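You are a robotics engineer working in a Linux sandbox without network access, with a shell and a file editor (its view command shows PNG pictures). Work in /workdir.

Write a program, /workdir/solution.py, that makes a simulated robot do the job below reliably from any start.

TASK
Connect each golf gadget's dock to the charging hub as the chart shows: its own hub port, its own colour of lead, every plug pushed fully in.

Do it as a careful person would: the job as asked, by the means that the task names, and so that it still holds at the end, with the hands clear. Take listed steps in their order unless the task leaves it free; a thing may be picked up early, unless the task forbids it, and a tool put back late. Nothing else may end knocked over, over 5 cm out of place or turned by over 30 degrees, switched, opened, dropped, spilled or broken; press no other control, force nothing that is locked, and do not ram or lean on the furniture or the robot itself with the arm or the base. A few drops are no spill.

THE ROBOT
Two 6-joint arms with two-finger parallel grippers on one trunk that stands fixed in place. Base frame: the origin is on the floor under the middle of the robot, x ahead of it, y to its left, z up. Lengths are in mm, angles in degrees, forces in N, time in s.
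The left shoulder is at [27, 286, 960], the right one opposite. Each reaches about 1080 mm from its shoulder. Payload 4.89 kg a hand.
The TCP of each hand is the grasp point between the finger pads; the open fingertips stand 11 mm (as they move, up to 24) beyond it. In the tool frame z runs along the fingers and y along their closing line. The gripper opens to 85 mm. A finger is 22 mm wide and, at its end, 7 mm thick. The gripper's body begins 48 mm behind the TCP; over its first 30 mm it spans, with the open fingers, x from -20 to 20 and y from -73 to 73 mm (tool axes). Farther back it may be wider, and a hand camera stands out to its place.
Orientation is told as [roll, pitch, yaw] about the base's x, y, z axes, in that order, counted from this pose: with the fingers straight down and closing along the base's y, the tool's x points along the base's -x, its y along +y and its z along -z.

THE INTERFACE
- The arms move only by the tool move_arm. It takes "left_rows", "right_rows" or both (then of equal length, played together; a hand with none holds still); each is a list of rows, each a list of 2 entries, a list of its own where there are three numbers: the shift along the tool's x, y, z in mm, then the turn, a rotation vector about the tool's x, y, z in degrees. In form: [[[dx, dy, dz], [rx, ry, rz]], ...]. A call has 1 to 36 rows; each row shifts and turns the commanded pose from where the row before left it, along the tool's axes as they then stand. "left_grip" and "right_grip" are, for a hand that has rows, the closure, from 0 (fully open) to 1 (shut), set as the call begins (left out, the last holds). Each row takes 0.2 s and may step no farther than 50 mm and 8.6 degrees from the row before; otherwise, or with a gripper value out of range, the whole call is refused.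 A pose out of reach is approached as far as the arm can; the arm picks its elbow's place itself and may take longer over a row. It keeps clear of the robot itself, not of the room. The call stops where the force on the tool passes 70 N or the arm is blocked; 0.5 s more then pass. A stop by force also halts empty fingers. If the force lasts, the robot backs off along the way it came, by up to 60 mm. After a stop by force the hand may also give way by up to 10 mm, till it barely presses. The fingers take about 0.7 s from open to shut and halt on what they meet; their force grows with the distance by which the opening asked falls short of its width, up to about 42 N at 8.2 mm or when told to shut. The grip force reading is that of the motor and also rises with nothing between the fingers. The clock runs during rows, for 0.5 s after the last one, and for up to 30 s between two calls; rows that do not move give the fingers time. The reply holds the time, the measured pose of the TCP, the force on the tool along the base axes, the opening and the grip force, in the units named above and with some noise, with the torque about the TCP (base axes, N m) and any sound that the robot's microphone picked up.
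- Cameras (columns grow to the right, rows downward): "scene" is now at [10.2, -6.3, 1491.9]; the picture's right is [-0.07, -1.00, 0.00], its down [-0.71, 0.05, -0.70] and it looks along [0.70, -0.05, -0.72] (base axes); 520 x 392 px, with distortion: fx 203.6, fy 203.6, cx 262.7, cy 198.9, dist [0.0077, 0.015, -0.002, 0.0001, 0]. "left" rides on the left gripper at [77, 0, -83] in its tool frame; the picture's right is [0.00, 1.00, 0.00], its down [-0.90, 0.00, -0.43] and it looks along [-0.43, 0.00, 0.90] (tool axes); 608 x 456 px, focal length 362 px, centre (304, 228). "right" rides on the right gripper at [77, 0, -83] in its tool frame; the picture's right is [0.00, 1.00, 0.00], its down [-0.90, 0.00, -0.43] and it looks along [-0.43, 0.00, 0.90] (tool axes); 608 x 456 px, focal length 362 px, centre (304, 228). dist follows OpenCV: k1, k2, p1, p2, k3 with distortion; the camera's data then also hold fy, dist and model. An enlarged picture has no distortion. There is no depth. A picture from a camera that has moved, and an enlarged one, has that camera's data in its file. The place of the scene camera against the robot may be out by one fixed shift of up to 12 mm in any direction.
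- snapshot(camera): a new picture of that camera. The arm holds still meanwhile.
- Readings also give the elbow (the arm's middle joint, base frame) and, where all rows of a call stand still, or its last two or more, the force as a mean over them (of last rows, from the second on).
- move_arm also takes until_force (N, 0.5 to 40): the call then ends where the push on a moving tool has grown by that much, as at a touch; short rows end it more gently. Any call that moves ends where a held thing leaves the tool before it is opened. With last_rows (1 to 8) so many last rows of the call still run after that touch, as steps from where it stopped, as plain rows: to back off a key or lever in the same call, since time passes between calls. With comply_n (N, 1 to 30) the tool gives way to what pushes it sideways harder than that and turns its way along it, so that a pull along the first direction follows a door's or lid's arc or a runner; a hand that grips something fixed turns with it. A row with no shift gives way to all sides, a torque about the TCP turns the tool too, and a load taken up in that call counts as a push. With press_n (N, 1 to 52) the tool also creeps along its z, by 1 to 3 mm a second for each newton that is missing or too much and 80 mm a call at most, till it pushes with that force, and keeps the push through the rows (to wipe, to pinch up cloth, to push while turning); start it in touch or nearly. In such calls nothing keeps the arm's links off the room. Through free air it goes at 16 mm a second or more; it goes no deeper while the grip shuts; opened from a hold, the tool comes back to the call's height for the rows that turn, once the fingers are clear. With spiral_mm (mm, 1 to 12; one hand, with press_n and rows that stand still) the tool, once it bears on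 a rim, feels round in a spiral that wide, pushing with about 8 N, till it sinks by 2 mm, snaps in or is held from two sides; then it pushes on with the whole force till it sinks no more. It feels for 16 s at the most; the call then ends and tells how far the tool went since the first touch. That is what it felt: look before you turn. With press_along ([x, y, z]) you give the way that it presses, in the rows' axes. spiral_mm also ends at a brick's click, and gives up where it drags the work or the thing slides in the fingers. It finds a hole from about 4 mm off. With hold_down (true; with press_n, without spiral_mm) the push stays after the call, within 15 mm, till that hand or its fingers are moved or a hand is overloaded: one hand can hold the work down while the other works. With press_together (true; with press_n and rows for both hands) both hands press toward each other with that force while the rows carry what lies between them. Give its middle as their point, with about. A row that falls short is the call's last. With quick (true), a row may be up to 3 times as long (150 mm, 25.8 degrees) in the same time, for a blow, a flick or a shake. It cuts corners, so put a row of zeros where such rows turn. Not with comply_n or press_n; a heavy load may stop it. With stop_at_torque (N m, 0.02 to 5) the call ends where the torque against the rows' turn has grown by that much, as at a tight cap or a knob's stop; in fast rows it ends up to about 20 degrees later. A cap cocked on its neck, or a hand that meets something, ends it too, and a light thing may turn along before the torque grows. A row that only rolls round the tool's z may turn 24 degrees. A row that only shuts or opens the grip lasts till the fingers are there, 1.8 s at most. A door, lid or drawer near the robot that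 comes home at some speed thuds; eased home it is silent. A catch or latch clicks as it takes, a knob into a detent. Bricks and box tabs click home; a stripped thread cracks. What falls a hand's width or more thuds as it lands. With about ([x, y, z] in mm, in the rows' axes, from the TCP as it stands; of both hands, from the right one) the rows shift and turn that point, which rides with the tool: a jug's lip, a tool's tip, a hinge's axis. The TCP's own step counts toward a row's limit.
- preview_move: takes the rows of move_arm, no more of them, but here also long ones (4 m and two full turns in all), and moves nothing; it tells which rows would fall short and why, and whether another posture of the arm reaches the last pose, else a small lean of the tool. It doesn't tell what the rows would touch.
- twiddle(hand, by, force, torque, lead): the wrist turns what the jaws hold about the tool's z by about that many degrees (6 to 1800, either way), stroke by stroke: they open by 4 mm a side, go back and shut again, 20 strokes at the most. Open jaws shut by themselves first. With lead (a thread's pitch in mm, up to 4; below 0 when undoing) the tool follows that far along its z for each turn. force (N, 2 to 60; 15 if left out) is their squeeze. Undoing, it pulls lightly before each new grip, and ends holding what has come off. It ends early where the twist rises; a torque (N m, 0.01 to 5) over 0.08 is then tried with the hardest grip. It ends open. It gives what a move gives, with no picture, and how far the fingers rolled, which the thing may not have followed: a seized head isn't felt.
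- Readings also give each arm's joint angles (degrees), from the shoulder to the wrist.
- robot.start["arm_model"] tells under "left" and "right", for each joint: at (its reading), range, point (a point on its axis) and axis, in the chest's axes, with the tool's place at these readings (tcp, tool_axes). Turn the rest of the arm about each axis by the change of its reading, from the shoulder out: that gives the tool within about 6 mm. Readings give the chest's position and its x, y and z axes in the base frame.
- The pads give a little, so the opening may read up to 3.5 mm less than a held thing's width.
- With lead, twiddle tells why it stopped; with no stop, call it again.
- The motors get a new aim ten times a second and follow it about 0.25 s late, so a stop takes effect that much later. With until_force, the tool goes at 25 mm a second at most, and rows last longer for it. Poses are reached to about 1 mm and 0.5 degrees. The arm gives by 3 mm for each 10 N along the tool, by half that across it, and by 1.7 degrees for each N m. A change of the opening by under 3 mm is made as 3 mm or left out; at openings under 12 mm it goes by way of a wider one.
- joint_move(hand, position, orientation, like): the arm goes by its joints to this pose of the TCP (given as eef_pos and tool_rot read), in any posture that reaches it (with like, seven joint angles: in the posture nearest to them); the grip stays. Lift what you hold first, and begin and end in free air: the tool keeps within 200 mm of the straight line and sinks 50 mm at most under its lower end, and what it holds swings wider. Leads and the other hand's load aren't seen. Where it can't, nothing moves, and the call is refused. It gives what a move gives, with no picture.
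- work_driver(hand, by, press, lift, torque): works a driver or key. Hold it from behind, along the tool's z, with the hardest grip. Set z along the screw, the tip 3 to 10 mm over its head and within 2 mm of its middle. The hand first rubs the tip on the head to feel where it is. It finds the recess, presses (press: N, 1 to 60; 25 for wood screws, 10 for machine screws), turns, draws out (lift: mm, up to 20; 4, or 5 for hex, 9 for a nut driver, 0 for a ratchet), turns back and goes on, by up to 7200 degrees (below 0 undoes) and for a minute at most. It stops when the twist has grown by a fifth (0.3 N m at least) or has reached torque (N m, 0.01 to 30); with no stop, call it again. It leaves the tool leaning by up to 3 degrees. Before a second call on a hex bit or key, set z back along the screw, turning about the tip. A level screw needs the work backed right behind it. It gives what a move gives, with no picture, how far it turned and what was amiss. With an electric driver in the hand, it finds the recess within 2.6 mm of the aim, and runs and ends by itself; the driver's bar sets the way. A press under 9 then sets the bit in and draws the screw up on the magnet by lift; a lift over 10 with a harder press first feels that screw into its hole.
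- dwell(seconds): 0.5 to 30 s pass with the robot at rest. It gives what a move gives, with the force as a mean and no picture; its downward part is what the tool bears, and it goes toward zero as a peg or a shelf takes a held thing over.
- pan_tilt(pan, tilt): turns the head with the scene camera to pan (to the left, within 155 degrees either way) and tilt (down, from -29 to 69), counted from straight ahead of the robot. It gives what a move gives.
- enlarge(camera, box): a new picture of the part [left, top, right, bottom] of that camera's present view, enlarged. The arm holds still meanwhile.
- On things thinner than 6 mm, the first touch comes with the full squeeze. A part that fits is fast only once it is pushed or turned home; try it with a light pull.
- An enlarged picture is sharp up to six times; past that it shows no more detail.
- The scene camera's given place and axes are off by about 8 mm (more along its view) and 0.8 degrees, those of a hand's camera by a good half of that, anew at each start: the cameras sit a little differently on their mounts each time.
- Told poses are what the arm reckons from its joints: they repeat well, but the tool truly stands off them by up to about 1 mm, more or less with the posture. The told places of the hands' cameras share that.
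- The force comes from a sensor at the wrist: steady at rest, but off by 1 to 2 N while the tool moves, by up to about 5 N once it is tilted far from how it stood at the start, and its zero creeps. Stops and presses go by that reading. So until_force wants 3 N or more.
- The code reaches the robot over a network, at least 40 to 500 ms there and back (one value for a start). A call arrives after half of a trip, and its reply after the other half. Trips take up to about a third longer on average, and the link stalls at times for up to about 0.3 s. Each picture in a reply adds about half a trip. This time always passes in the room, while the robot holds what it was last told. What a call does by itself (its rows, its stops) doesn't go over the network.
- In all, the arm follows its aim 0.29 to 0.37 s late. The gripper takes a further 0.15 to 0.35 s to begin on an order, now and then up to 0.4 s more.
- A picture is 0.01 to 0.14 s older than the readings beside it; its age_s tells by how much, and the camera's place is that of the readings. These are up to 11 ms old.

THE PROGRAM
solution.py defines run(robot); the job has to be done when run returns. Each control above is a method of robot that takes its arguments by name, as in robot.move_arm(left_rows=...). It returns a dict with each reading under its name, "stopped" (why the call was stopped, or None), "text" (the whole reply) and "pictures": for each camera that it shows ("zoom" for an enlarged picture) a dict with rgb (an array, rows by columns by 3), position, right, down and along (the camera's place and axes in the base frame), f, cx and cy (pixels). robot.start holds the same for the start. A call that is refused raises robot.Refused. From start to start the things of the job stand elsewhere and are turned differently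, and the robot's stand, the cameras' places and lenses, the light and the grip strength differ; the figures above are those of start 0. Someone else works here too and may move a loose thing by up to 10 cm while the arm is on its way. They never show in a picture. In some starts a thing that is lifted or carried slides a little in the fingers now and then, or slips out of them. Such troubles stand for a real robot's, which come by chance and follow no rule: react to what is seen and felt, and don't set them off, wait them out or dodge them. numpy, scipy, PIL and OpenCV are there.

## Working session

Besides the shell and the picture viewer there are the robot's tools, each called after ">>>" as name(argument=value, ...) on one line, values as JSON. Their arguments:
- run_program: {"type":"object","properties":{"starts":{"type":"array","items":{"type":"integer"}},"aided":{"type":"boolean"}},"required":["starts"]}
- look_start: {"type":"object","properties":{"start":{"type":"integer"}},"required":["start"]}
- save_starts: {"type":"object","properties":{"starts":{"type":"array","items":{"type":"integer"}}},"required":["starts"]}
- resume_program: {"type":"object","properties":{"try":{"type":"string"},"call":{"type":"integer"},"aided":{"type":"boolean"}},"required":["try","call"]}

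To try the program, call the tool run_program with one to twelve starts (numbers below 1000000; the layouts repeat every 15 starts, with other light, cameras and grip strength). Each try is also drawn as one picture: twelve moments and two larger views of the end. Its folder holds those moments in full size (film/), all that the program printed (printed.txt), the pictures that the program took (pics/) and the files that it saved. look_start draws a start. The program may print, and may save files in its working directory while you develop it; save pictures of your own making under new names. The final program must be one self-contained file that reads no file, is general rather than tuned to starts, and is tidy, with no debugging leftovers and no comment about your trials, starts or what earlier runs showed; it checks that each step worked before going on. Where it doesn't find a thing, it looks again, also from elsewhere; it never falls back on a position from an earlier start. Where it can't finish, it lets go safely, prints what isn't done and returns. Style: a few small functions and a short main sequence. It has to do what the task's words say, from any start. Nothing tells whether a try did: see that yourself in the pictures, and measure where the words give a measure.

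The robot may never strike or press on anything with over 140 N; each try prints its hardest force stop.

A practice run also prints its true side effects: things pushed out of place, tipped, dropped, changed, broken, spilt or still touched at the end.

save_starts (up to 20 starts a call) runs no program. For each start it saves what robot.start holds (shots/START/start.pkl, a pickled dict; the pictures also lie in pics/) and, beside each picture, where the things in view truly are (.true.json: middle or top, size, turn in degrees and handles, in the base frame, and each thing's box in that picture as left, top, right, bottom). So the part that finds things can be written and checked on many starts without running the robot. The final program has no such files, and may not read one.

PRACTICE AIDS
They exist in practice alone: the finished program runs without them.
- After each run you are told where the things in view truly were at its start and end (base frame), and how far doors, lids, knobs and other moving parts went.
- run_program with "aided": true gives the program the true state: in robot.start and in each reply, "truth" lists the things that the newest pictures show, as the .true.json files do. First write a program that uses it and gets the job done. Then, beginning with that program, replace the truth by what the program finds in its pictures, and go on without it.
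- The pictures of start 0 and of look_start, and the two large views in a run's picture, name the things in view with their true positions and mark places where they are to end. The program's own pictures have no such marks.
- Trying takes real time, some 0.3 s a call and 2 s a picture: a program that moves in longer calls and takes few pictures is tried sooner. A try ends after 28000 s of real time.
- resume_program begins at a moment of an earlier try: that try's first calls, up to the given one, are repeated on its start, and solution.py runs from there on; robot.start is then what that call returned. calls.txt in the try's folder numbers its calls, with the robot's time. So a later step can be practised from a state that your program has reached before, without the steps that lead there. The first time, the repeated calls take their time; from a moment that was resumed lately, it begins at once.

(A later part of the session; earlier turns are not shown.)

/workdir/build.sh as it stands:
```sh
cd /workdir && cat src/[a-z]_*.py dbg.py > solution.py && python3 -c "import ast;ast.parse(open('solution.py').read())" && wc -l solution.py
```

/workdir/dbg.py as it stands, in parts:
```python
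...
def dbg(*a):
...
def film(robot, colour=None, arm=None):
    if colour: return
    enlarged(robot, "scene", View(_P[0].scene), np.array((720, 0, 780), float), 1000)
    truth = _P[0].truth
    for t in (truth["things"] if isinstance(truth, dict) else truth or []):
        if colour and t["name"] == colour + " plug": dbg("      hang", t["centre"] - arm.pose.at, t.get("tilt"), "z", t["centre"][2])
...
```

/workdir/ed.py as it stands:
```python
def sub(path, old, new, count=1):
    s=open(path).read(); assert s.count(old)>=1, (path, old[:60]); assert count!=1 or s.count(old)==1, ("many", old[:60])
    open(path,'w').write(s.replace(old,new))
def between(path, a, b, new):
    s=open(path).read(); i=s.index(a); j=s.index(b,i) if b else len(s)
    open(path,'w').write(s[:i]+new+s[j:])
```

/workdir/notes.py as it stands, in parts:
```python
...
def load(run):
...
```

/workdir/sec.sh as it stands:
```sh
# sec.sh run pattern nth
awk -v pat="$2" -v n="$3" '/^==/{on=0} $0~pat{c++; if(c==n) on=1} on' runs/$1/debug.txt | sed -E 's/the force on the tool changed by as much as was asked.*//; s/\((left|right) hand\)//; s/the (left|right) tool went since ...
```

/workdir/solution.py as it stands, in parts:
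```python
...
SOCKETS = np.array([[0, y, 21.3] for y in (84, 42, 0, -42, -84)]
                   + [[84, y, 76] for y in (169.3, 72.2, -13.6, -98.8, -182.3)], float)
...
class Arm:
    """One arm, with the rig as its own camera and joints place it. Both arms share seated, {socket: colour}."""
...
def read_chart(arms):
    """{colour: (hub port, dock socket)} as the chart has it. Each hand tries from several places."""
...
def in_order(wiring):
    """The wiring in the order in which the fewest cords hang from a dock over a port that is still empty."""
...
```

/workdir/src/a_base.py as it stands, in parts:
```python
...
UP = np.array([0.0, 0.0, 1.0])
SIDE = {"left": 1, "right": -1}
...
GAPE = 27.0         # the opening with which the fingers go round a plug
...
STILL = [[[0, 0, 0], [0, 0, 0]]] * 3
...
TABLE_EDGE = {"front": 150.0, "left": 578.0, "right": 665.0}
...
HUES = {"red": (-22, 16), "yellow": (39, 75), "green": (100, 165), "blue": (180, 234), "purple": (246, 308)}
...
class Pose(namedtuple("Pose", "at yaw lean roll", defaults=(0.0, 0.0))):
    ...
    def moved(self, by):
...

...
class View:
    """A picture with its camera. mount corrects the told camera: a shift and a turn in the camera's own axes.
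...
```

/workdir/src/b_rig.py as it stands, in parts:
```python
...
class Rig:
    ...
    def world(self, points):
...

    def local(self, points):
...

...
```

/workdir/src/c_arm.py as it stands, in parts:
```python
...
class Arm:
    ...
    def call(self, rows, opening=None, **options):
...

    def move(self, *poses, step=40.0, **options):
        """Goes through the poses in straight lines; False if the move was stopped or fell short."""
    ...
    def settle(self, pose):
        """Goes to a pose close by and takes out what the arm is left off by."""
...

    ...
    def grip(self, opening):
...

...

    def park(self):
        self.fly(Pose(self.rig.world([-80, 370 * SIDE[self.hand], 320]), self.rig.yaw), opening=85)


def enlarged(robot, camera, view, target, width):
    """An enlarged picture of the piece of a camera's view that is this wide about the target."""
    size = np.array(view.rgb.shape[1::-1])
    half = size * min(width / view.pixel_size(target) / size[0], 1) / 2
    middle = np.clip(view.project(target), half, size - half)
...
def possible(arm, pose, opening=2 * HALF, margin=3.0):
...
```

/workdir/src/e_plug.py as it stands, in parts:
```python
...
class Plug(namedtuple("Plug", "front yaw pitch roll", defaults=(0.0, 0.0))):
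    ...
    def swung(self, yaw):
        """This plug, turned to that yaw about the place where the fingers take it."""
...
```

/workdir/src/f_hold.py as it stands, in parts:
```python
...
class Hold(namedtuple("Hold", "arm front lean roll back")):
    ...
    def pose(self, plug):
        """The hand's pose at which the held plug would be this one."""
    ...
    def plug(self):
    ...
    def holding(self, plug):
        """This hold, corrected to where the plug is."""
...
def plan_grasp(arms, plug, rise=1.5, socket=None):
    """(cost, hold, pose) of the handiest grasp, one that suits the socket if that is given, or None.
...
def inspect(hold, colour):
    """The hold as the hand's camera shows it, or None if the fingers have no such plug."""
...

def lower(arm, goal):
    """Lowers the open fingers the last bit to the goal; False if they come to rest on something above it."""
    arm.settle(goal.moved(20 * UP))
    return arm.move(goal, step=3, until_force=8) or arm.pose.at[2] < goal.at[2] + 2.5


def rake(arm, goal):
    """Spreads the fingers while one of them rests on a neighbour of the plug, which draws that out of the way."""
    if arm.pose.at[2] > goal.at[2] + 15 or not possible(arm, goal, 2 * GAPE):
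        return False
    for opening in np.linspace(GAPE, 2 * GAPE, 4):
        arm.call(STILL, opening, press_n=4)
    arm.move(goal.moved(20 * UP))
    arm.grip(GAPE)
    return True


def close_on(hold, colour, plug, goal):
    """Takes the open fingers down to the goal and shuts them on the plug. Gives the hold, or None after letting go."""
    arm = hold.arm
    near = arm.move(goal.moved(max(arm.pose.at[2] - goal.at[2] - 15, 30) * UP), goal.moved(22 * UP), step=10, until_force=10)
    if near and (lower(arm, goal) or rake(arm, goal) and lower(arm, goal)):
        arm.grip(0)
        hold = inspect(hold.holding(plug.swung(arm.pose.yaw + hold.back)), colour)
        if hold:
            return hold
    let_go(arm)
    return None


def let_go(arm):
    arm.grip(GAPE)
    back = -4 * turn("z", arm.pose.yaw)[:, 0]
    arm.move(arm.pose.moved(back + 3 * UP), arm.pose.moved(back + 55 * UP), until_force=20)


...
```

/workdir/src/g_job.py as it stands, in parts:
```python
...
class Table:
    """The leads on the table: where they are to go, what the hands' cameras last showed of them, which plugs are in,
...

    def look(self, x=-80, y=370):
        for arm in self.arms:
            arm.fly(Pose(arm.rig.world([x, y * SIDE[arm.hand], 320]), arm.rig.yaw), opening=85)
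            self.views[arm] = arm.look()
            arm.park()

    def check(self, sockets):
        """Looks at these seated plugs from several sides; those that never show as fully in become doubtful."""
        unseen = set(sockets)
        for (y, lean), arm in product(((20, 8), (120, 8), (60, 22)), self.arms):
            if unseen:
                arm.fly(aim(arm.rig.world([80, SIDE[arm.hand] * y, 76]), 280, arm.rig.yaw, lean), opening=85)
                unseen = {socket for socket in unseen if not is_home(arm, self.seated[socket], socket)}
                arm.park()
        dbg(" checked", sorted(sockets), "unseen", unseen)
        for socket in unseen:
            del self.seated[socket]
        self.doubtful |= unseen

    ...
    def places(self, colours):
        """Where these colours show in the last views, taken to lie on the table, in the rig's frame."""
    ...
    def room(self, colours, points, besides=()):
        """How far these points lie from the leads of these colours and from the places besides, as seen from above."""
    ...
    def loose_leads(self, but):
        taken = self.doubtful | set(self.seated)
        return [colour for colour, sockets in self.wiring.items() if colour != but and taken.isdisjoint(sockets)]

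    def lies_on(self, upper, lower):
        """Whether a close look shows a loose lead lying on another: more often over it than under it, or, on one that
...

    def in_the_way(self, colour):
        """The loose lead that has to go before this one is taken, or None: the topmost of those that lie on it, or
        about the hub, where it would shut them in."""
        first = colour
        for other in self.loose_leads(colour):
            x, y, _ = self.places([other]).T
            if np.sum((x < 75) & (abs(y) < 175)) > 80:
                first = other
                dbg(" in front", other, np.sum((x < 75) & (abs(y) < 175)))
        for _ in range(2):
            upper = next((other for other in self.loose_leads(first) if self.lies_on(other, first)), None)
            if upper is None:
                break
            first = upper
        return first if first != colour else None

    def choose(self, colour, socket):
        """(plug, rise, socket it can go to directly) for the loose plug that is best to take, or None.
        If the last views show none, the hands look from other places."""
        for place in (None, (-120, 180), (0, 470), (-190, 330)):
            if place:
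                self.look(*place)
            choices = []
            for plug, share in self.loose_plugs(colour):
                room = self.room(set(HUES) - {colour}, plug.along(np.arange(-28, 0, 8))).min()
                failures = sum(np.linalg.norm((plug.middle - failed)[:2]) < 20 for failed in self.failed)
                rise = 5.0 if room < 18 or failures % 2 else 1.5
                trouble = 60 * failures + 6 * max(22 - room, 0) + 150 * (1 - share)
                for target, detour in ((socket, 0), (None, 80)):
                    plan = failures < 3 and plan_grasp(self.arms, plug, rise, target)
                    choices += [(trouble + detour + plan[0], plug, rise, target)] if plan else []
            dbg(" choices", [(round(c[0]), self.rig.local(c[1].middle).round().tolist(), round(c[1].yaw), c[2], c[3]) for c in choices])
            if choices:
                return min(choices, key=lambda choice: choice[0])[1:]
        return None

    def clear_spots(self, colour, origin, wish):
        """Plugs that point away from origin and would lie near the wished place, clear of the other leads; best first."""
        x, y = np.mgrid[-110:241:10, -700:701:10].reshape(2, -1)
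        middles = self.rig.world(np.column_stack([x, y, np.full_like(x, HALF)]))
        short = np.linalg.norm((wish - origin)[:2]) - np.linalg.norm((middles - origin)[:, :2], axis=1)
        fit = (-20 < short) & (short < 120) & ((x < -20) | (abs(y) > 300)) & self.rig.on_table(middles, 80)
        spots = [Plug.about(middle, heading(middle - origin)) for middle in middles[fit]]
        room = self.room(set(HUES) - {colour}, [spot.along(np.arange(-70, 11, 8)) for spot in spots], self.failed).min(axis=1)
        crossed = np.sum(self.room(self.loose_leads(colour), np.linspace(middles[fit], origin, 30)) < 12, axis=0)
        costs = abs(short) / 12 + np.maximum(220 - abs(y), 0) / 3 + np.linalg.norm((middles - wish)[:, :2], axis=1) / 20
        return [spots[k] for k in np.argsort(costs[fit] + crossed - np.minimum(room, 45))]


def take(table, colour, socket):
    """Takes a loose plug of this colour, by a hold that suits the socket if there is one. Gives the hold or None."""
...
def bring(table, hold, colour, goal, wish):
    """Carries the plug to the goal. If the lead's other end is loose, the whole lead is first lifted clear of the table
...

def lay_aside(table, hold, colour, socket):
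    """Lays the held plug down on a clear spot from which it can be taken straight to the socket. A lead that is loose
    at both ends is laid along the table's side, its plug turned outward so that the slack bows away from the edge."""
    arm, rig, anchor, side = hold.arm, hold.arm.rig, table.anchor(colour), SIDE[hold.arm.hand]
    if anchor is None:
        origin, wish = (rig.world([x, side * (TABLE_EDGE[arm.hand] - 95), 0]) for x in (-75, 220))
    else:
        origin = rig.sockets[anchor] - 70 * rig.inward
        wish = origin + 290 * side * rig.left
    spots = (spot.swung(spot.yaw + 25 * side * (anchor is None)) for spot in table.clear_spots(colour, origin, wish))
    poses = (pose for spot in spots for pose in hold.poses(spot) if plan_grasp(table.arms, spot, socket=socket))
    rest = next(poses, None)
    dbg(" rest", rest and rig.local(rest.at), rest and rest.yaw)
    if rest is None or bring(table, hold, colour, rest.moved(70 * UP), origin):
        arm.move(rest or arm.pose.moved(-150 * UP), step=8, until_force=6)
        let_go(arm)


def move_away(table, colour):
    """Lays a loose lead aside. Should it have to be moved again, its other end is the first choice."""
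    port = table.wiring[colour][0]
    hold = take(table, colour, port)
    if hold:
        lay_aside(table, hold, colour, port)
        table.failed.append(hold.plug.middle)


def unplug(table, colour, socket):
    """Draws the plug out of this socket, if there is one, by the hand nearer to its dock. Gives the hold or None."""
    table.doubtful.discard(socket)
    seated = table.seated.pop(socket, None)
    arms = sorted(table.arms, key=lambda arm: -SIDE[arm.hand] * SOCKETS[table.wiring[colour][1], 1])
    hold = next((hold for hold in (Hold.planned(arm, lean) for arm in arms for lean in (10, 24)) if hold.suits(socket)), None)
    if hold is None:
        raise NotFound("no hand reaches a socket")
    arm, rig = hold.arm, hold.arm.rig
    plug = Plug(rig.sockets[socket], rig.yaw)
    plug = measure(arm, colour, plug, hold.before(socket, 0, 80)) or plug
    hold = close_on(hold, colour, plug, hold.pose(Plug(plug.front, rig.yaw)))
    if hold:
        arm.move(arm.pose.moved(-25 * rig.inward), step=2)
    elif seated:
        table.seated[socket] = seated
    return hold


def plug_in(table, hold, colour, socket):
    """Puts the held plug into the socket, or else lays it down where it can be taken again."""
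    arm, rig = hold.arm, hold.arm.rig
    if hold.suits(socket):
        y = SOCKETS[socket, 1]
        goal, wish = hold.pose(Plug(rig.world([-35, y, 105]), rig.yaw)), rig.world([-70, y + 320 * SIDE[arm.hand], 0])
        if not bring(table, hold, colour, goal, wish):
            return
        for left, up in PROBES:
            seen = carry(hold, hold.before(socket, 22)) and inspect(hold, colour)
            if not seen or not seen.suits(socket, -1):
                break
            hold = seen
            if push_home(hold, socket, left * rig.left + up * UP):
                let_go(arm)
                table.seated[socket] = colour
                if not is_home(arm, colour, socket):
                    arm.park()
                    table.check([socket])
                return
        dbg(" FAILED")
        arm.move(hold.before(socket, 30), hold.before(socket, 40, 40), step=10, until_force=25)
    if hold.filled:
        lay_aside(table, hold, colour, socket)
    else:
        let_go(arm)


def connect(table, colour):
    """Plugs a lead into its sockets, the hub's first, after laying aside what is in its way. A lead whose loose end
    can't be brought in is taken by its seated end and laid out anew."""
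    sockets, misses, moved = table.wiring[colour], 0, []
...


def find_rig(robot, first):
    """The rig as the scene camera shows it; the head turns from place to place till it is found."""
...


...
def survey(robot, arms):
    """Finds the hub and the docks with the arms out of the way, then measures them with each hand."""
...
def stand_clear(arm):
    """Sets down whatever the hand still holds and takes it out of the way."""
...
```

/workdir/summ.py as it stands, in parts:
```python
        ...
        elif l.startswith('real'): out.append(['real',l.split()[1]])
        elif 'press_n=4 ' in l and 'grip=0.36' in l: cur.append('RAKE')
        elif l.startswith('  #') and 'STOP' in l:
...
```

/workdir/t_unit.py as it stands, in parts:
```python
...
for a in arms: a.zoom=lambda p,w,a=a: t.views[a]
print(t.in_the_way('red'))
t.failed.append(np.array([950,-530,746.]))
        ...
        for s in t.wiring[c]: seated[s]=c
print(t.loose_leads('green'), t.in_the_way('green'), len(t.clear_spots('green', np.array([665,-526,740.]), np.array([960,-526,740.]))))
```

View /workdir/v/ov.png

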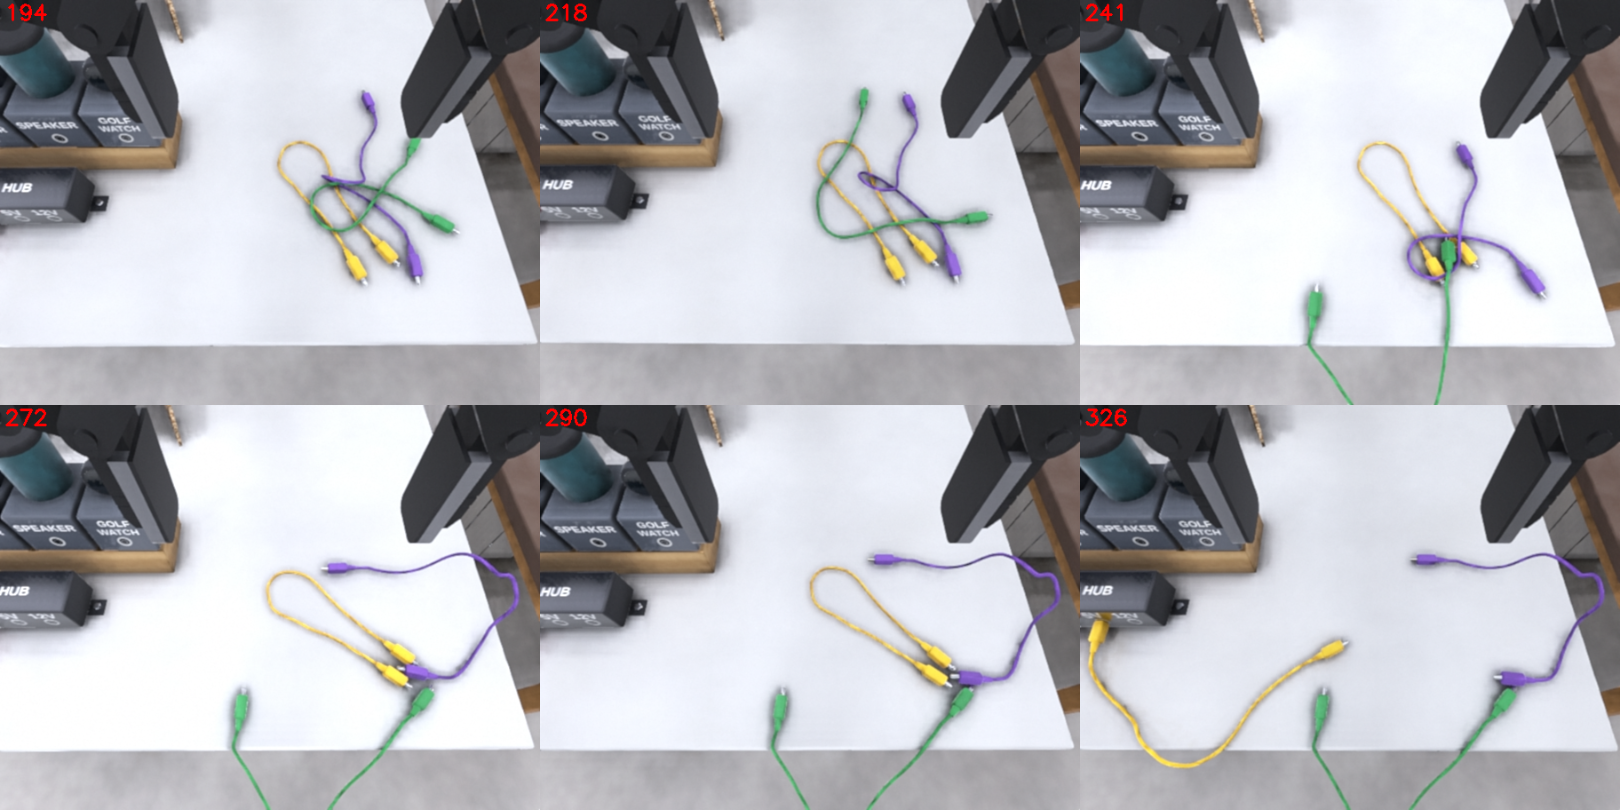

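```bash
cd /workdir; sh sec.sh 023_start61 "== yellow 9" 1 150 | grep -v enlarge | sed -n '2,20p'; cat > hv.py <<'E'
import sys,pickle,cv2,numpy as np
run,a,b=sys.argv[1],int(sys.argv[2]),int(sys.argv[3]); ims=[]
f=open(f'runs/{run}/notes.pkl','rb')
while True:
    try: n=pickle.load(f)
    except EOFError: break
    if a<=n['n']<=b:
        im=cv2.resize(cv2.imdecode(n['png'],1)[:,:,::-1],(440,330)).copy(); cv2.putText(im,f"{n['n']} {n['kind']}",(5,20),0,0.7,(0,0,255),2); ims.append(im)
ims=ims[:9]
while len(ims)%3: ims.append(ims[0]*0)
cv2.imwrite('v/m1.png',np.vstack([np.hstack(ims[i:i+3]) for i in range(0,len(ims),3)]))
E
python3 hv.py 023_start61 130 200
```

```text
 choices [(137, [-44.0, -376.0, 5.0], 287, 5.0, 9), (212, [-44.0, -376.0, 5.0], 287, 5.0, None)]
 take right [742.9, -421.3, 769.5] [-73.2, 23.5, 0.0] 0
  #129 t=305 r 16 ht_grip=0.68 [849.0, -389.3, 860.4] [0.3, -23.6, -73.5] F [0.4, 1.5, 1.8] w 26.9  
  #131 t=306 r 4  [742.3, -422.3, 849.8] [0.0, -23.4, -73.3] F [0.9, 1.4, 1.4] w 26.9  
   hover [-42.4, -377.7, 8.7] [286.2, -9.1, -2.4] 1.0
  #133 t=309 r 7 l_force=10 [744.7, -424.0, 793.5] [-0.2, -16.2, -73.8] F [0.5, 0.9, 1.5] w 26.9  
  #134 t=310 r 1  [743.4, -423.8, 792.6] [-0.2, -16.2, -73.8] F [0.4, 1.1, 1.5] w 26.9  
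  #135 t=311 r 1  [744.3, -424.9, 791.7] [0.4, -16.4, -73.9] F [1.2, 0.9, 0.9] w 26.9  
  #136 t=313 r 7 l_force=8 [745.2, -425.1, 778.8] [-0.3, -16.2, -73.7] F [0.1, 1.2, 2.5] w 26.9 STOP ["row 7 : 
  #137 t=314 r 3 press_n=4 ht_grip=0.68 [745.2, -425.1, 778.7] [-0.2, -16.2, -73.7] F [0.1, 0.8, 3.7] w 26.9  
  #138 t=316 r 3 press_n=4 ht_grip=0.58 [745.2, -424.7, 777.9] [-0.3, -16.2, -73.7] F [0.6, 0.9, 3.8] w 36.0  
  #139 t=318 r 3 press_n=4 ht_grip=0.47 [745.0, -425.4, 776.8] [-0.4, -16.2, -73.7] F [0.3, 1.1, 1.8] w 44.9  
  #140 t=319 r 3 press_n=4 ht_grip=0.36 [745.1, -426.0, 775.0] [-0.3, -15.7, -73.8] F [0.7, 1.7, 2.5] w 54.1  
  #141 t=320 r 1  [744.6, -424.4, 791.4] [0.1, -16.3, -73.4] F [0.6, 1.2, 0.9] w 54.1  
  #142 t=322 r 3 ht_grip=0.68 [744.4, -424.3, 791.9] [0.1, -16.3, -73.4] F [1.0, 1.0, 0.7] w 26.9  
  #143 t=324 r 7 l_force=8 [744.5, -424.2, 778.8] [0.0, -16.3, -73.9] F [0.9, 0.6, 1.6] w 26.9 STOP ["row 7 : 
  #144 t=325 r 3 ht_grip=0.68 [744.5, -424.2, 778.8] [0.1, -16.3, -73.9] F [0.3, 1.0, 1.5] w 27.2  
  #145 t=328 r 3 l_force=20 [742.9, -420.3, 833.2] [0.1, -16.3, -73.9] F [0.7, 1.1, 0.7] w 26.9  
  #146 t=332 r 17 ht_grip=0.0 [708.8, -423.6, 1058.0] [-0.1, 0.1, -0.1] F [0.1, 0.8, -0.1] w 85.3  
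```

View /workdir/v/m1.png

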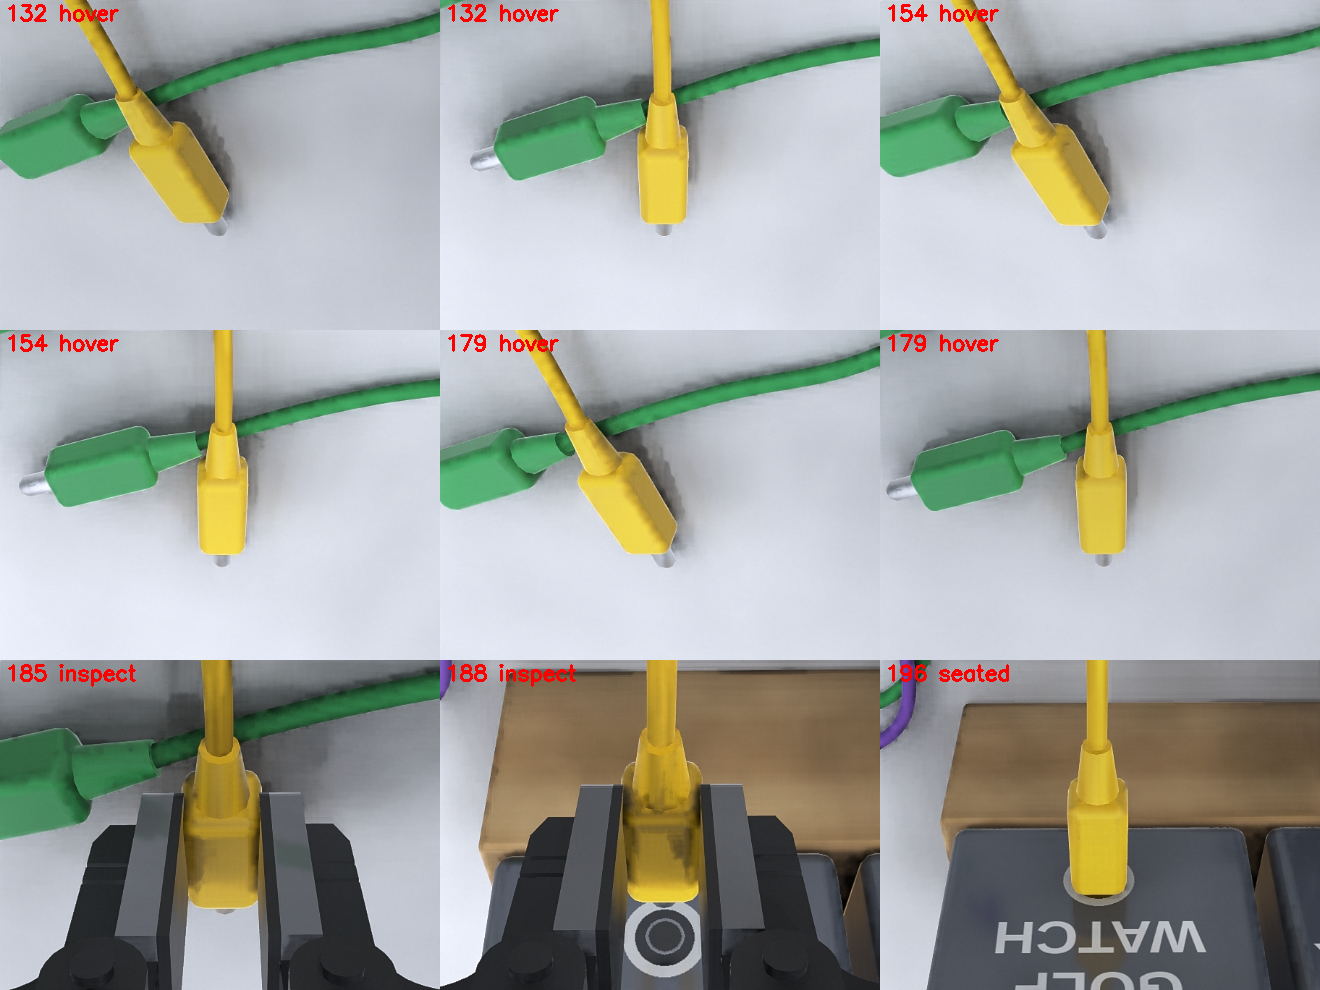

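```bash
cd /workdir; python3 - <<'E'
from ed import *
between('src/f_hold.py','def lower(','def let_go(','''def lower(arm, goal):
    """Lowers the open fingers the last bit to the goal; False if they stay short of it. Where one of them comes to rest
    on a neighbour of the plug, they spread under a light push, which rakes that out of the way."""
    for _ in range(3):
        arm.settle(goal.moved(20 * UP))
        if arm.move(goal, step=3, until_force=8) or arm.pose.at[2] < goal.at[2] + 2.5:
            return True
        if arm.pose.at[2] > goal.at[2] + 15 or not possible(arm, goal, 2 * GAPE):
            break
        for opening in np.linspace(GAPE, 2 * GAPE, 4):
            arm.call(STILL, opening, press_n=6)
        arm.move(goal.moved(20 * UP))
        arm.grip(GAPE)
    return False


def close_on(hold, colour, plug, goal):
    """Takes the open fingers down to the goal and shuts them on the plug. Gives the hold, or None after letting go."""
    arm = hold.arm
    over = goal.moved(max(arm.pose.at[2] - goal.at[2] - 15, 30) * UP)
    if arm.move(over, goal.moved(22 * UP), step=10, until_force=10) and lower(arm, goal):
        arm.grip(0)
        hold = inspect(hold.holding(plug.swung(arm.pose.yaw + hold.back)), colour)
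        if hold:
            return hold
    let_go(arm)
    return None


''')
between('src/g_job.py','    def in_the_way(','    def choose(','''    def in_the_way(self, colour, spared):
        """The loose lead that has to go before this one is taken, or None: the topmost of those that lie on it, or
        about the hub, where it would shut them in. The spared ones stay."""
        first = colour
        for other in self.loose_leads([colour, *spared]):
            x, y, _ = self.places([other]).T
            if np.sum((x < 75) & (abs(y) < 175)) > 80:
                first = other
                dbg(" in front", other, np.sum((x < 75) & (abs(y) < 175)))
        for _ in range(2):
            upper = next((other for other in self.loose_leads([first, *spared]) if self.lies_on(other, first)), None)
            if upper is None:
                break
            first = upper
        return first if first != colour else None

''')
sub('src/g_job.py','if colour != but and taken.isdisjoint','if colour not in but and taken.isdisjoint')
sub('src/g_job.py','self.room(self.loose_leads(colour), np.linspace','self.room(self.loose_leads([colour]), np.linspace')
sub('src/g_job.py','''+ np.linalg.norm((middles - wish)[:, :2], axis=1) / 20
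        return [spots[k] for k in np.argsort(costs[fit] + crossed - np.minimum(room, 45))]
''','''+ np.sum((middles - wish)[:, :2] ** 2, axis=1) / 40 ** 2
        return [spots[k] for k in np.argsort(costs[fit] + crossed - np.minimum(room, 45))]

    def free_lane(self, hand, colour):
        """The near and the far end of the strip on this hand's side of the table that the other leads leave freest."""
        sides = SIDE[hand] * (TABLE_EDGE[hand] - np.array([95, 170, 245]))
        lanes = [self.rig.world([[-75, y, 0], [220, y, 0]]) for y in sides]
        return max(lanes, key=lambda lane: np.minimum(self.room(set(HUES) - {colour}, np.linspace(*lane, 12)), 90).sum())
''')
between('src/g_job.py','def lay_aside(','def unplug(','''def lay_aside(table, hold, colour, socket):
    """Lays the held plug down on a clear spot from which it can be taken straight to the socket; False if it didn't get
    there. A lead that is loose at both ends goes in a free lane, turned so that the slack bows away from the edge."""
    arm, rig, anchor, side = hold.arm, hold.arm.rig, table.anchor(colour), SIDE[hold.arm.hand]
    if anchor is None:
        origin, wish = table.free_lane(arm.hand, colour)
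    else:
        origin = rig.sockets[anchor] - 70 * rig.inward
        wish = origin + 290 * side * rig.left
    spots = (spot.swung(spot.yaw + 25 * side * (anchor is None)) for spot in table.clear_spots(colour, origin, wish))
    poses = (pose for spot in spots for pose in hold.poses(spot) if plan_grasp(table.arms, spot, socket=socket))
    rest = next(poses, None)
    dbg(" rest", rest and rig.local(rest.at), rest and rest.yaw)
    if rest and not bring(table, hold, colour, rest.moved(70 * UP), origin):
        return False
    arm.move(rest or arm.pose.moved(-150 * UP), step=8, until_force=6)
    let_go(arm)
    return rest is not None


def move_away(table, colour):
    """Lays a loose lead aside, if it can. Should it have to be moved again, its other end is the first choice."""
    port = table.wiring[colour][0]
    hold = take(table, colour, port)
    if not hold:
        return False
    laid = lay_aside(table, hold, colour, port)
    table.failed.append(hold.plug.middle)
    return laid


''')
between('src/g_job.py','def connect(','def find_rig(','''def next_plug(table, colour, socket, misses):
    """Gets hold of a plug for this socket, or for the hub's where a lead whose loose end can't be brought in has to be
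    taken by its seated end and laid out anew. Gives (hold or None, socket)."""
    if socket in table.doubtful:
        return unplug(table, colour, socket), socket
    if misses >= 3 and table.anchor(colour) is not None:
        return unplug(table, colour, table.anchor(colour)), table.wiring[colour][0]
    return take(table, colour, socket), socket


def clear_way(table, colour):
    """Lays aside the leads that are in this one's way, each of them once, and leaves fresh views of the table."""
    tried, spared = [], []
    table.look()
    while other := table.in_the_way(colour, spared):
        dbg("==", other, "away")
        tried.append(other)
        if move_away(table, other) or tried.count(other) == 3:
            spared.append(other)
        table.look()


def connect(table, colour):
    """Plugs a lead into its sockets, the hub's first."""
    misses = 0
    for _ in range(10):
        empty = [socket for socket in table.wiring[colour] if socket not in table.seated]
        if not empty:
            break
        clear_way(table, colour)
        dbg("==", colour, empty[0])
        hold, socket = next_plug(table, colour, empty[0], misses)
        if hold:
            plug_in(table, hold, colour, socket)
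        misses = 0 if socket in table.seated else misses + 1


''')
sub('src/g_job.py','''    def look(self, x=-80, y=370):
        for arm in self.arms:
''','''    def park(self):
        for arm in self.arms:
            arm.park()

    def look(self, x=-80, y=370):
        self.park()
        for arm in self.arms:
''')
sub('src/g_job.py','''        unseen = set(sockets)
        for (y, lean)''','''        unseen = set(sockets)
        self.park()
        for (y, lean)''')
sub('src/g_job.py','''                    arm.park()
                    table.check([socket])''','''                    table.check([socket])''')
sub('dbg.py','''    enlarged(robot, "scene", View(_P[0].scene)''','''    return
    enlarged(robot, "scene", View(_P[0].scene)''')
E
sed -i "s/'press_n=4 '/'press_n=6 '/" summ.py; sed -i "s/t.in_the_way('red')/t.in_the_way('red',[])/; s/t.in_the_way('green')/t.in_the_way('green',[])/; s/t.loose_leads('green')/t.loose_leads(['green'])/" t_unit.py; echo "print(t.free_lane('right','green'), t.free_lane('left','blue'))" >> t_unit.py; sh build.sh; python3 t_unit.py; grep -n "loose_leads(" src/*.py
```

```text
1197 solution.py
 in front purple 363
purple
 far [-113.38  492.34    6.  ] 174.2906470701565
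[203.71 478.3   26.55] 24.436453129185992 Pose(at=array([ 685.79,  563.23, 1171.  ]), yaw=np.float64(24.436453129185992), lean=10.0, roll=0) 0.5983200073242188
 far [ -52.17 -587.79    6.  ] -160.64634986543936
[ 203.52 -519.28   26.55] -15.690059825013975 Pose(at=array([ 750.41, -561.37, 1171.  ]), yaw=np.float64(-15.690059825013975), lean=10.0, roll=0) 0.6254656314849854
(1, 3) 581
[] None 581
[[ 665. -526.  740.]
 [ 960. -526.  740.]] [[665. 527. 740.]
 [960. 527. 740.]]
src/g_job.py:62:    def loose_leads(self, but):
src/g_job.py:86:        for other in self.loose_leads([colour, *spared]):
src/g_job.py:92:            upper = next((other for other in self.loose_leads([first, *spared]) if self.lies_on(other, first)), None)
src/g_job.py:126:        crossed = np.sum(self.room(self.loose_leads([colour]), np.linspace(middles[fit], origin, 30)) < 12, axis=0)
```

```bash
cd /workdir; python3 - <<'E'
from ed import *
between('src/g_job.py','def run(robot):',None,'''def connect_all(table):
    """Connects the leads and looks them over; what is then missing gets two more rounds."""
    for _ in range(3):
        for colour in table.wiring:
            connect(table, colour)
        table.check(list(table.seated))
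        if len(table.seated) == len(SOCKETS):
            break
        table.failed.clear()


def run(robot):
    seated = {}
    arms = [Arm(robot, hand, seated) for hand in SIDE]
    try:
        survey(robot, arms)
        connect_all(Table(arms, in_order(read_chart(arms))))
    except (NotFound, robot.Refused) as trouble:
        print("Stopped:", trouble)
    for arm in arms:
        stand_clear(arm)
    undone = [colour for colour in HUES if list(seated.values()).count(colour) < 2]
    print("Not connected: " + ", ".join(undone) if undone else "All leads are connected.")
''')
E
sh build.sh; python3 -m pyflakes solution.py 2>&1 | head
```

```text
1201 solution.py
python3.13: No module named pyflakes
```

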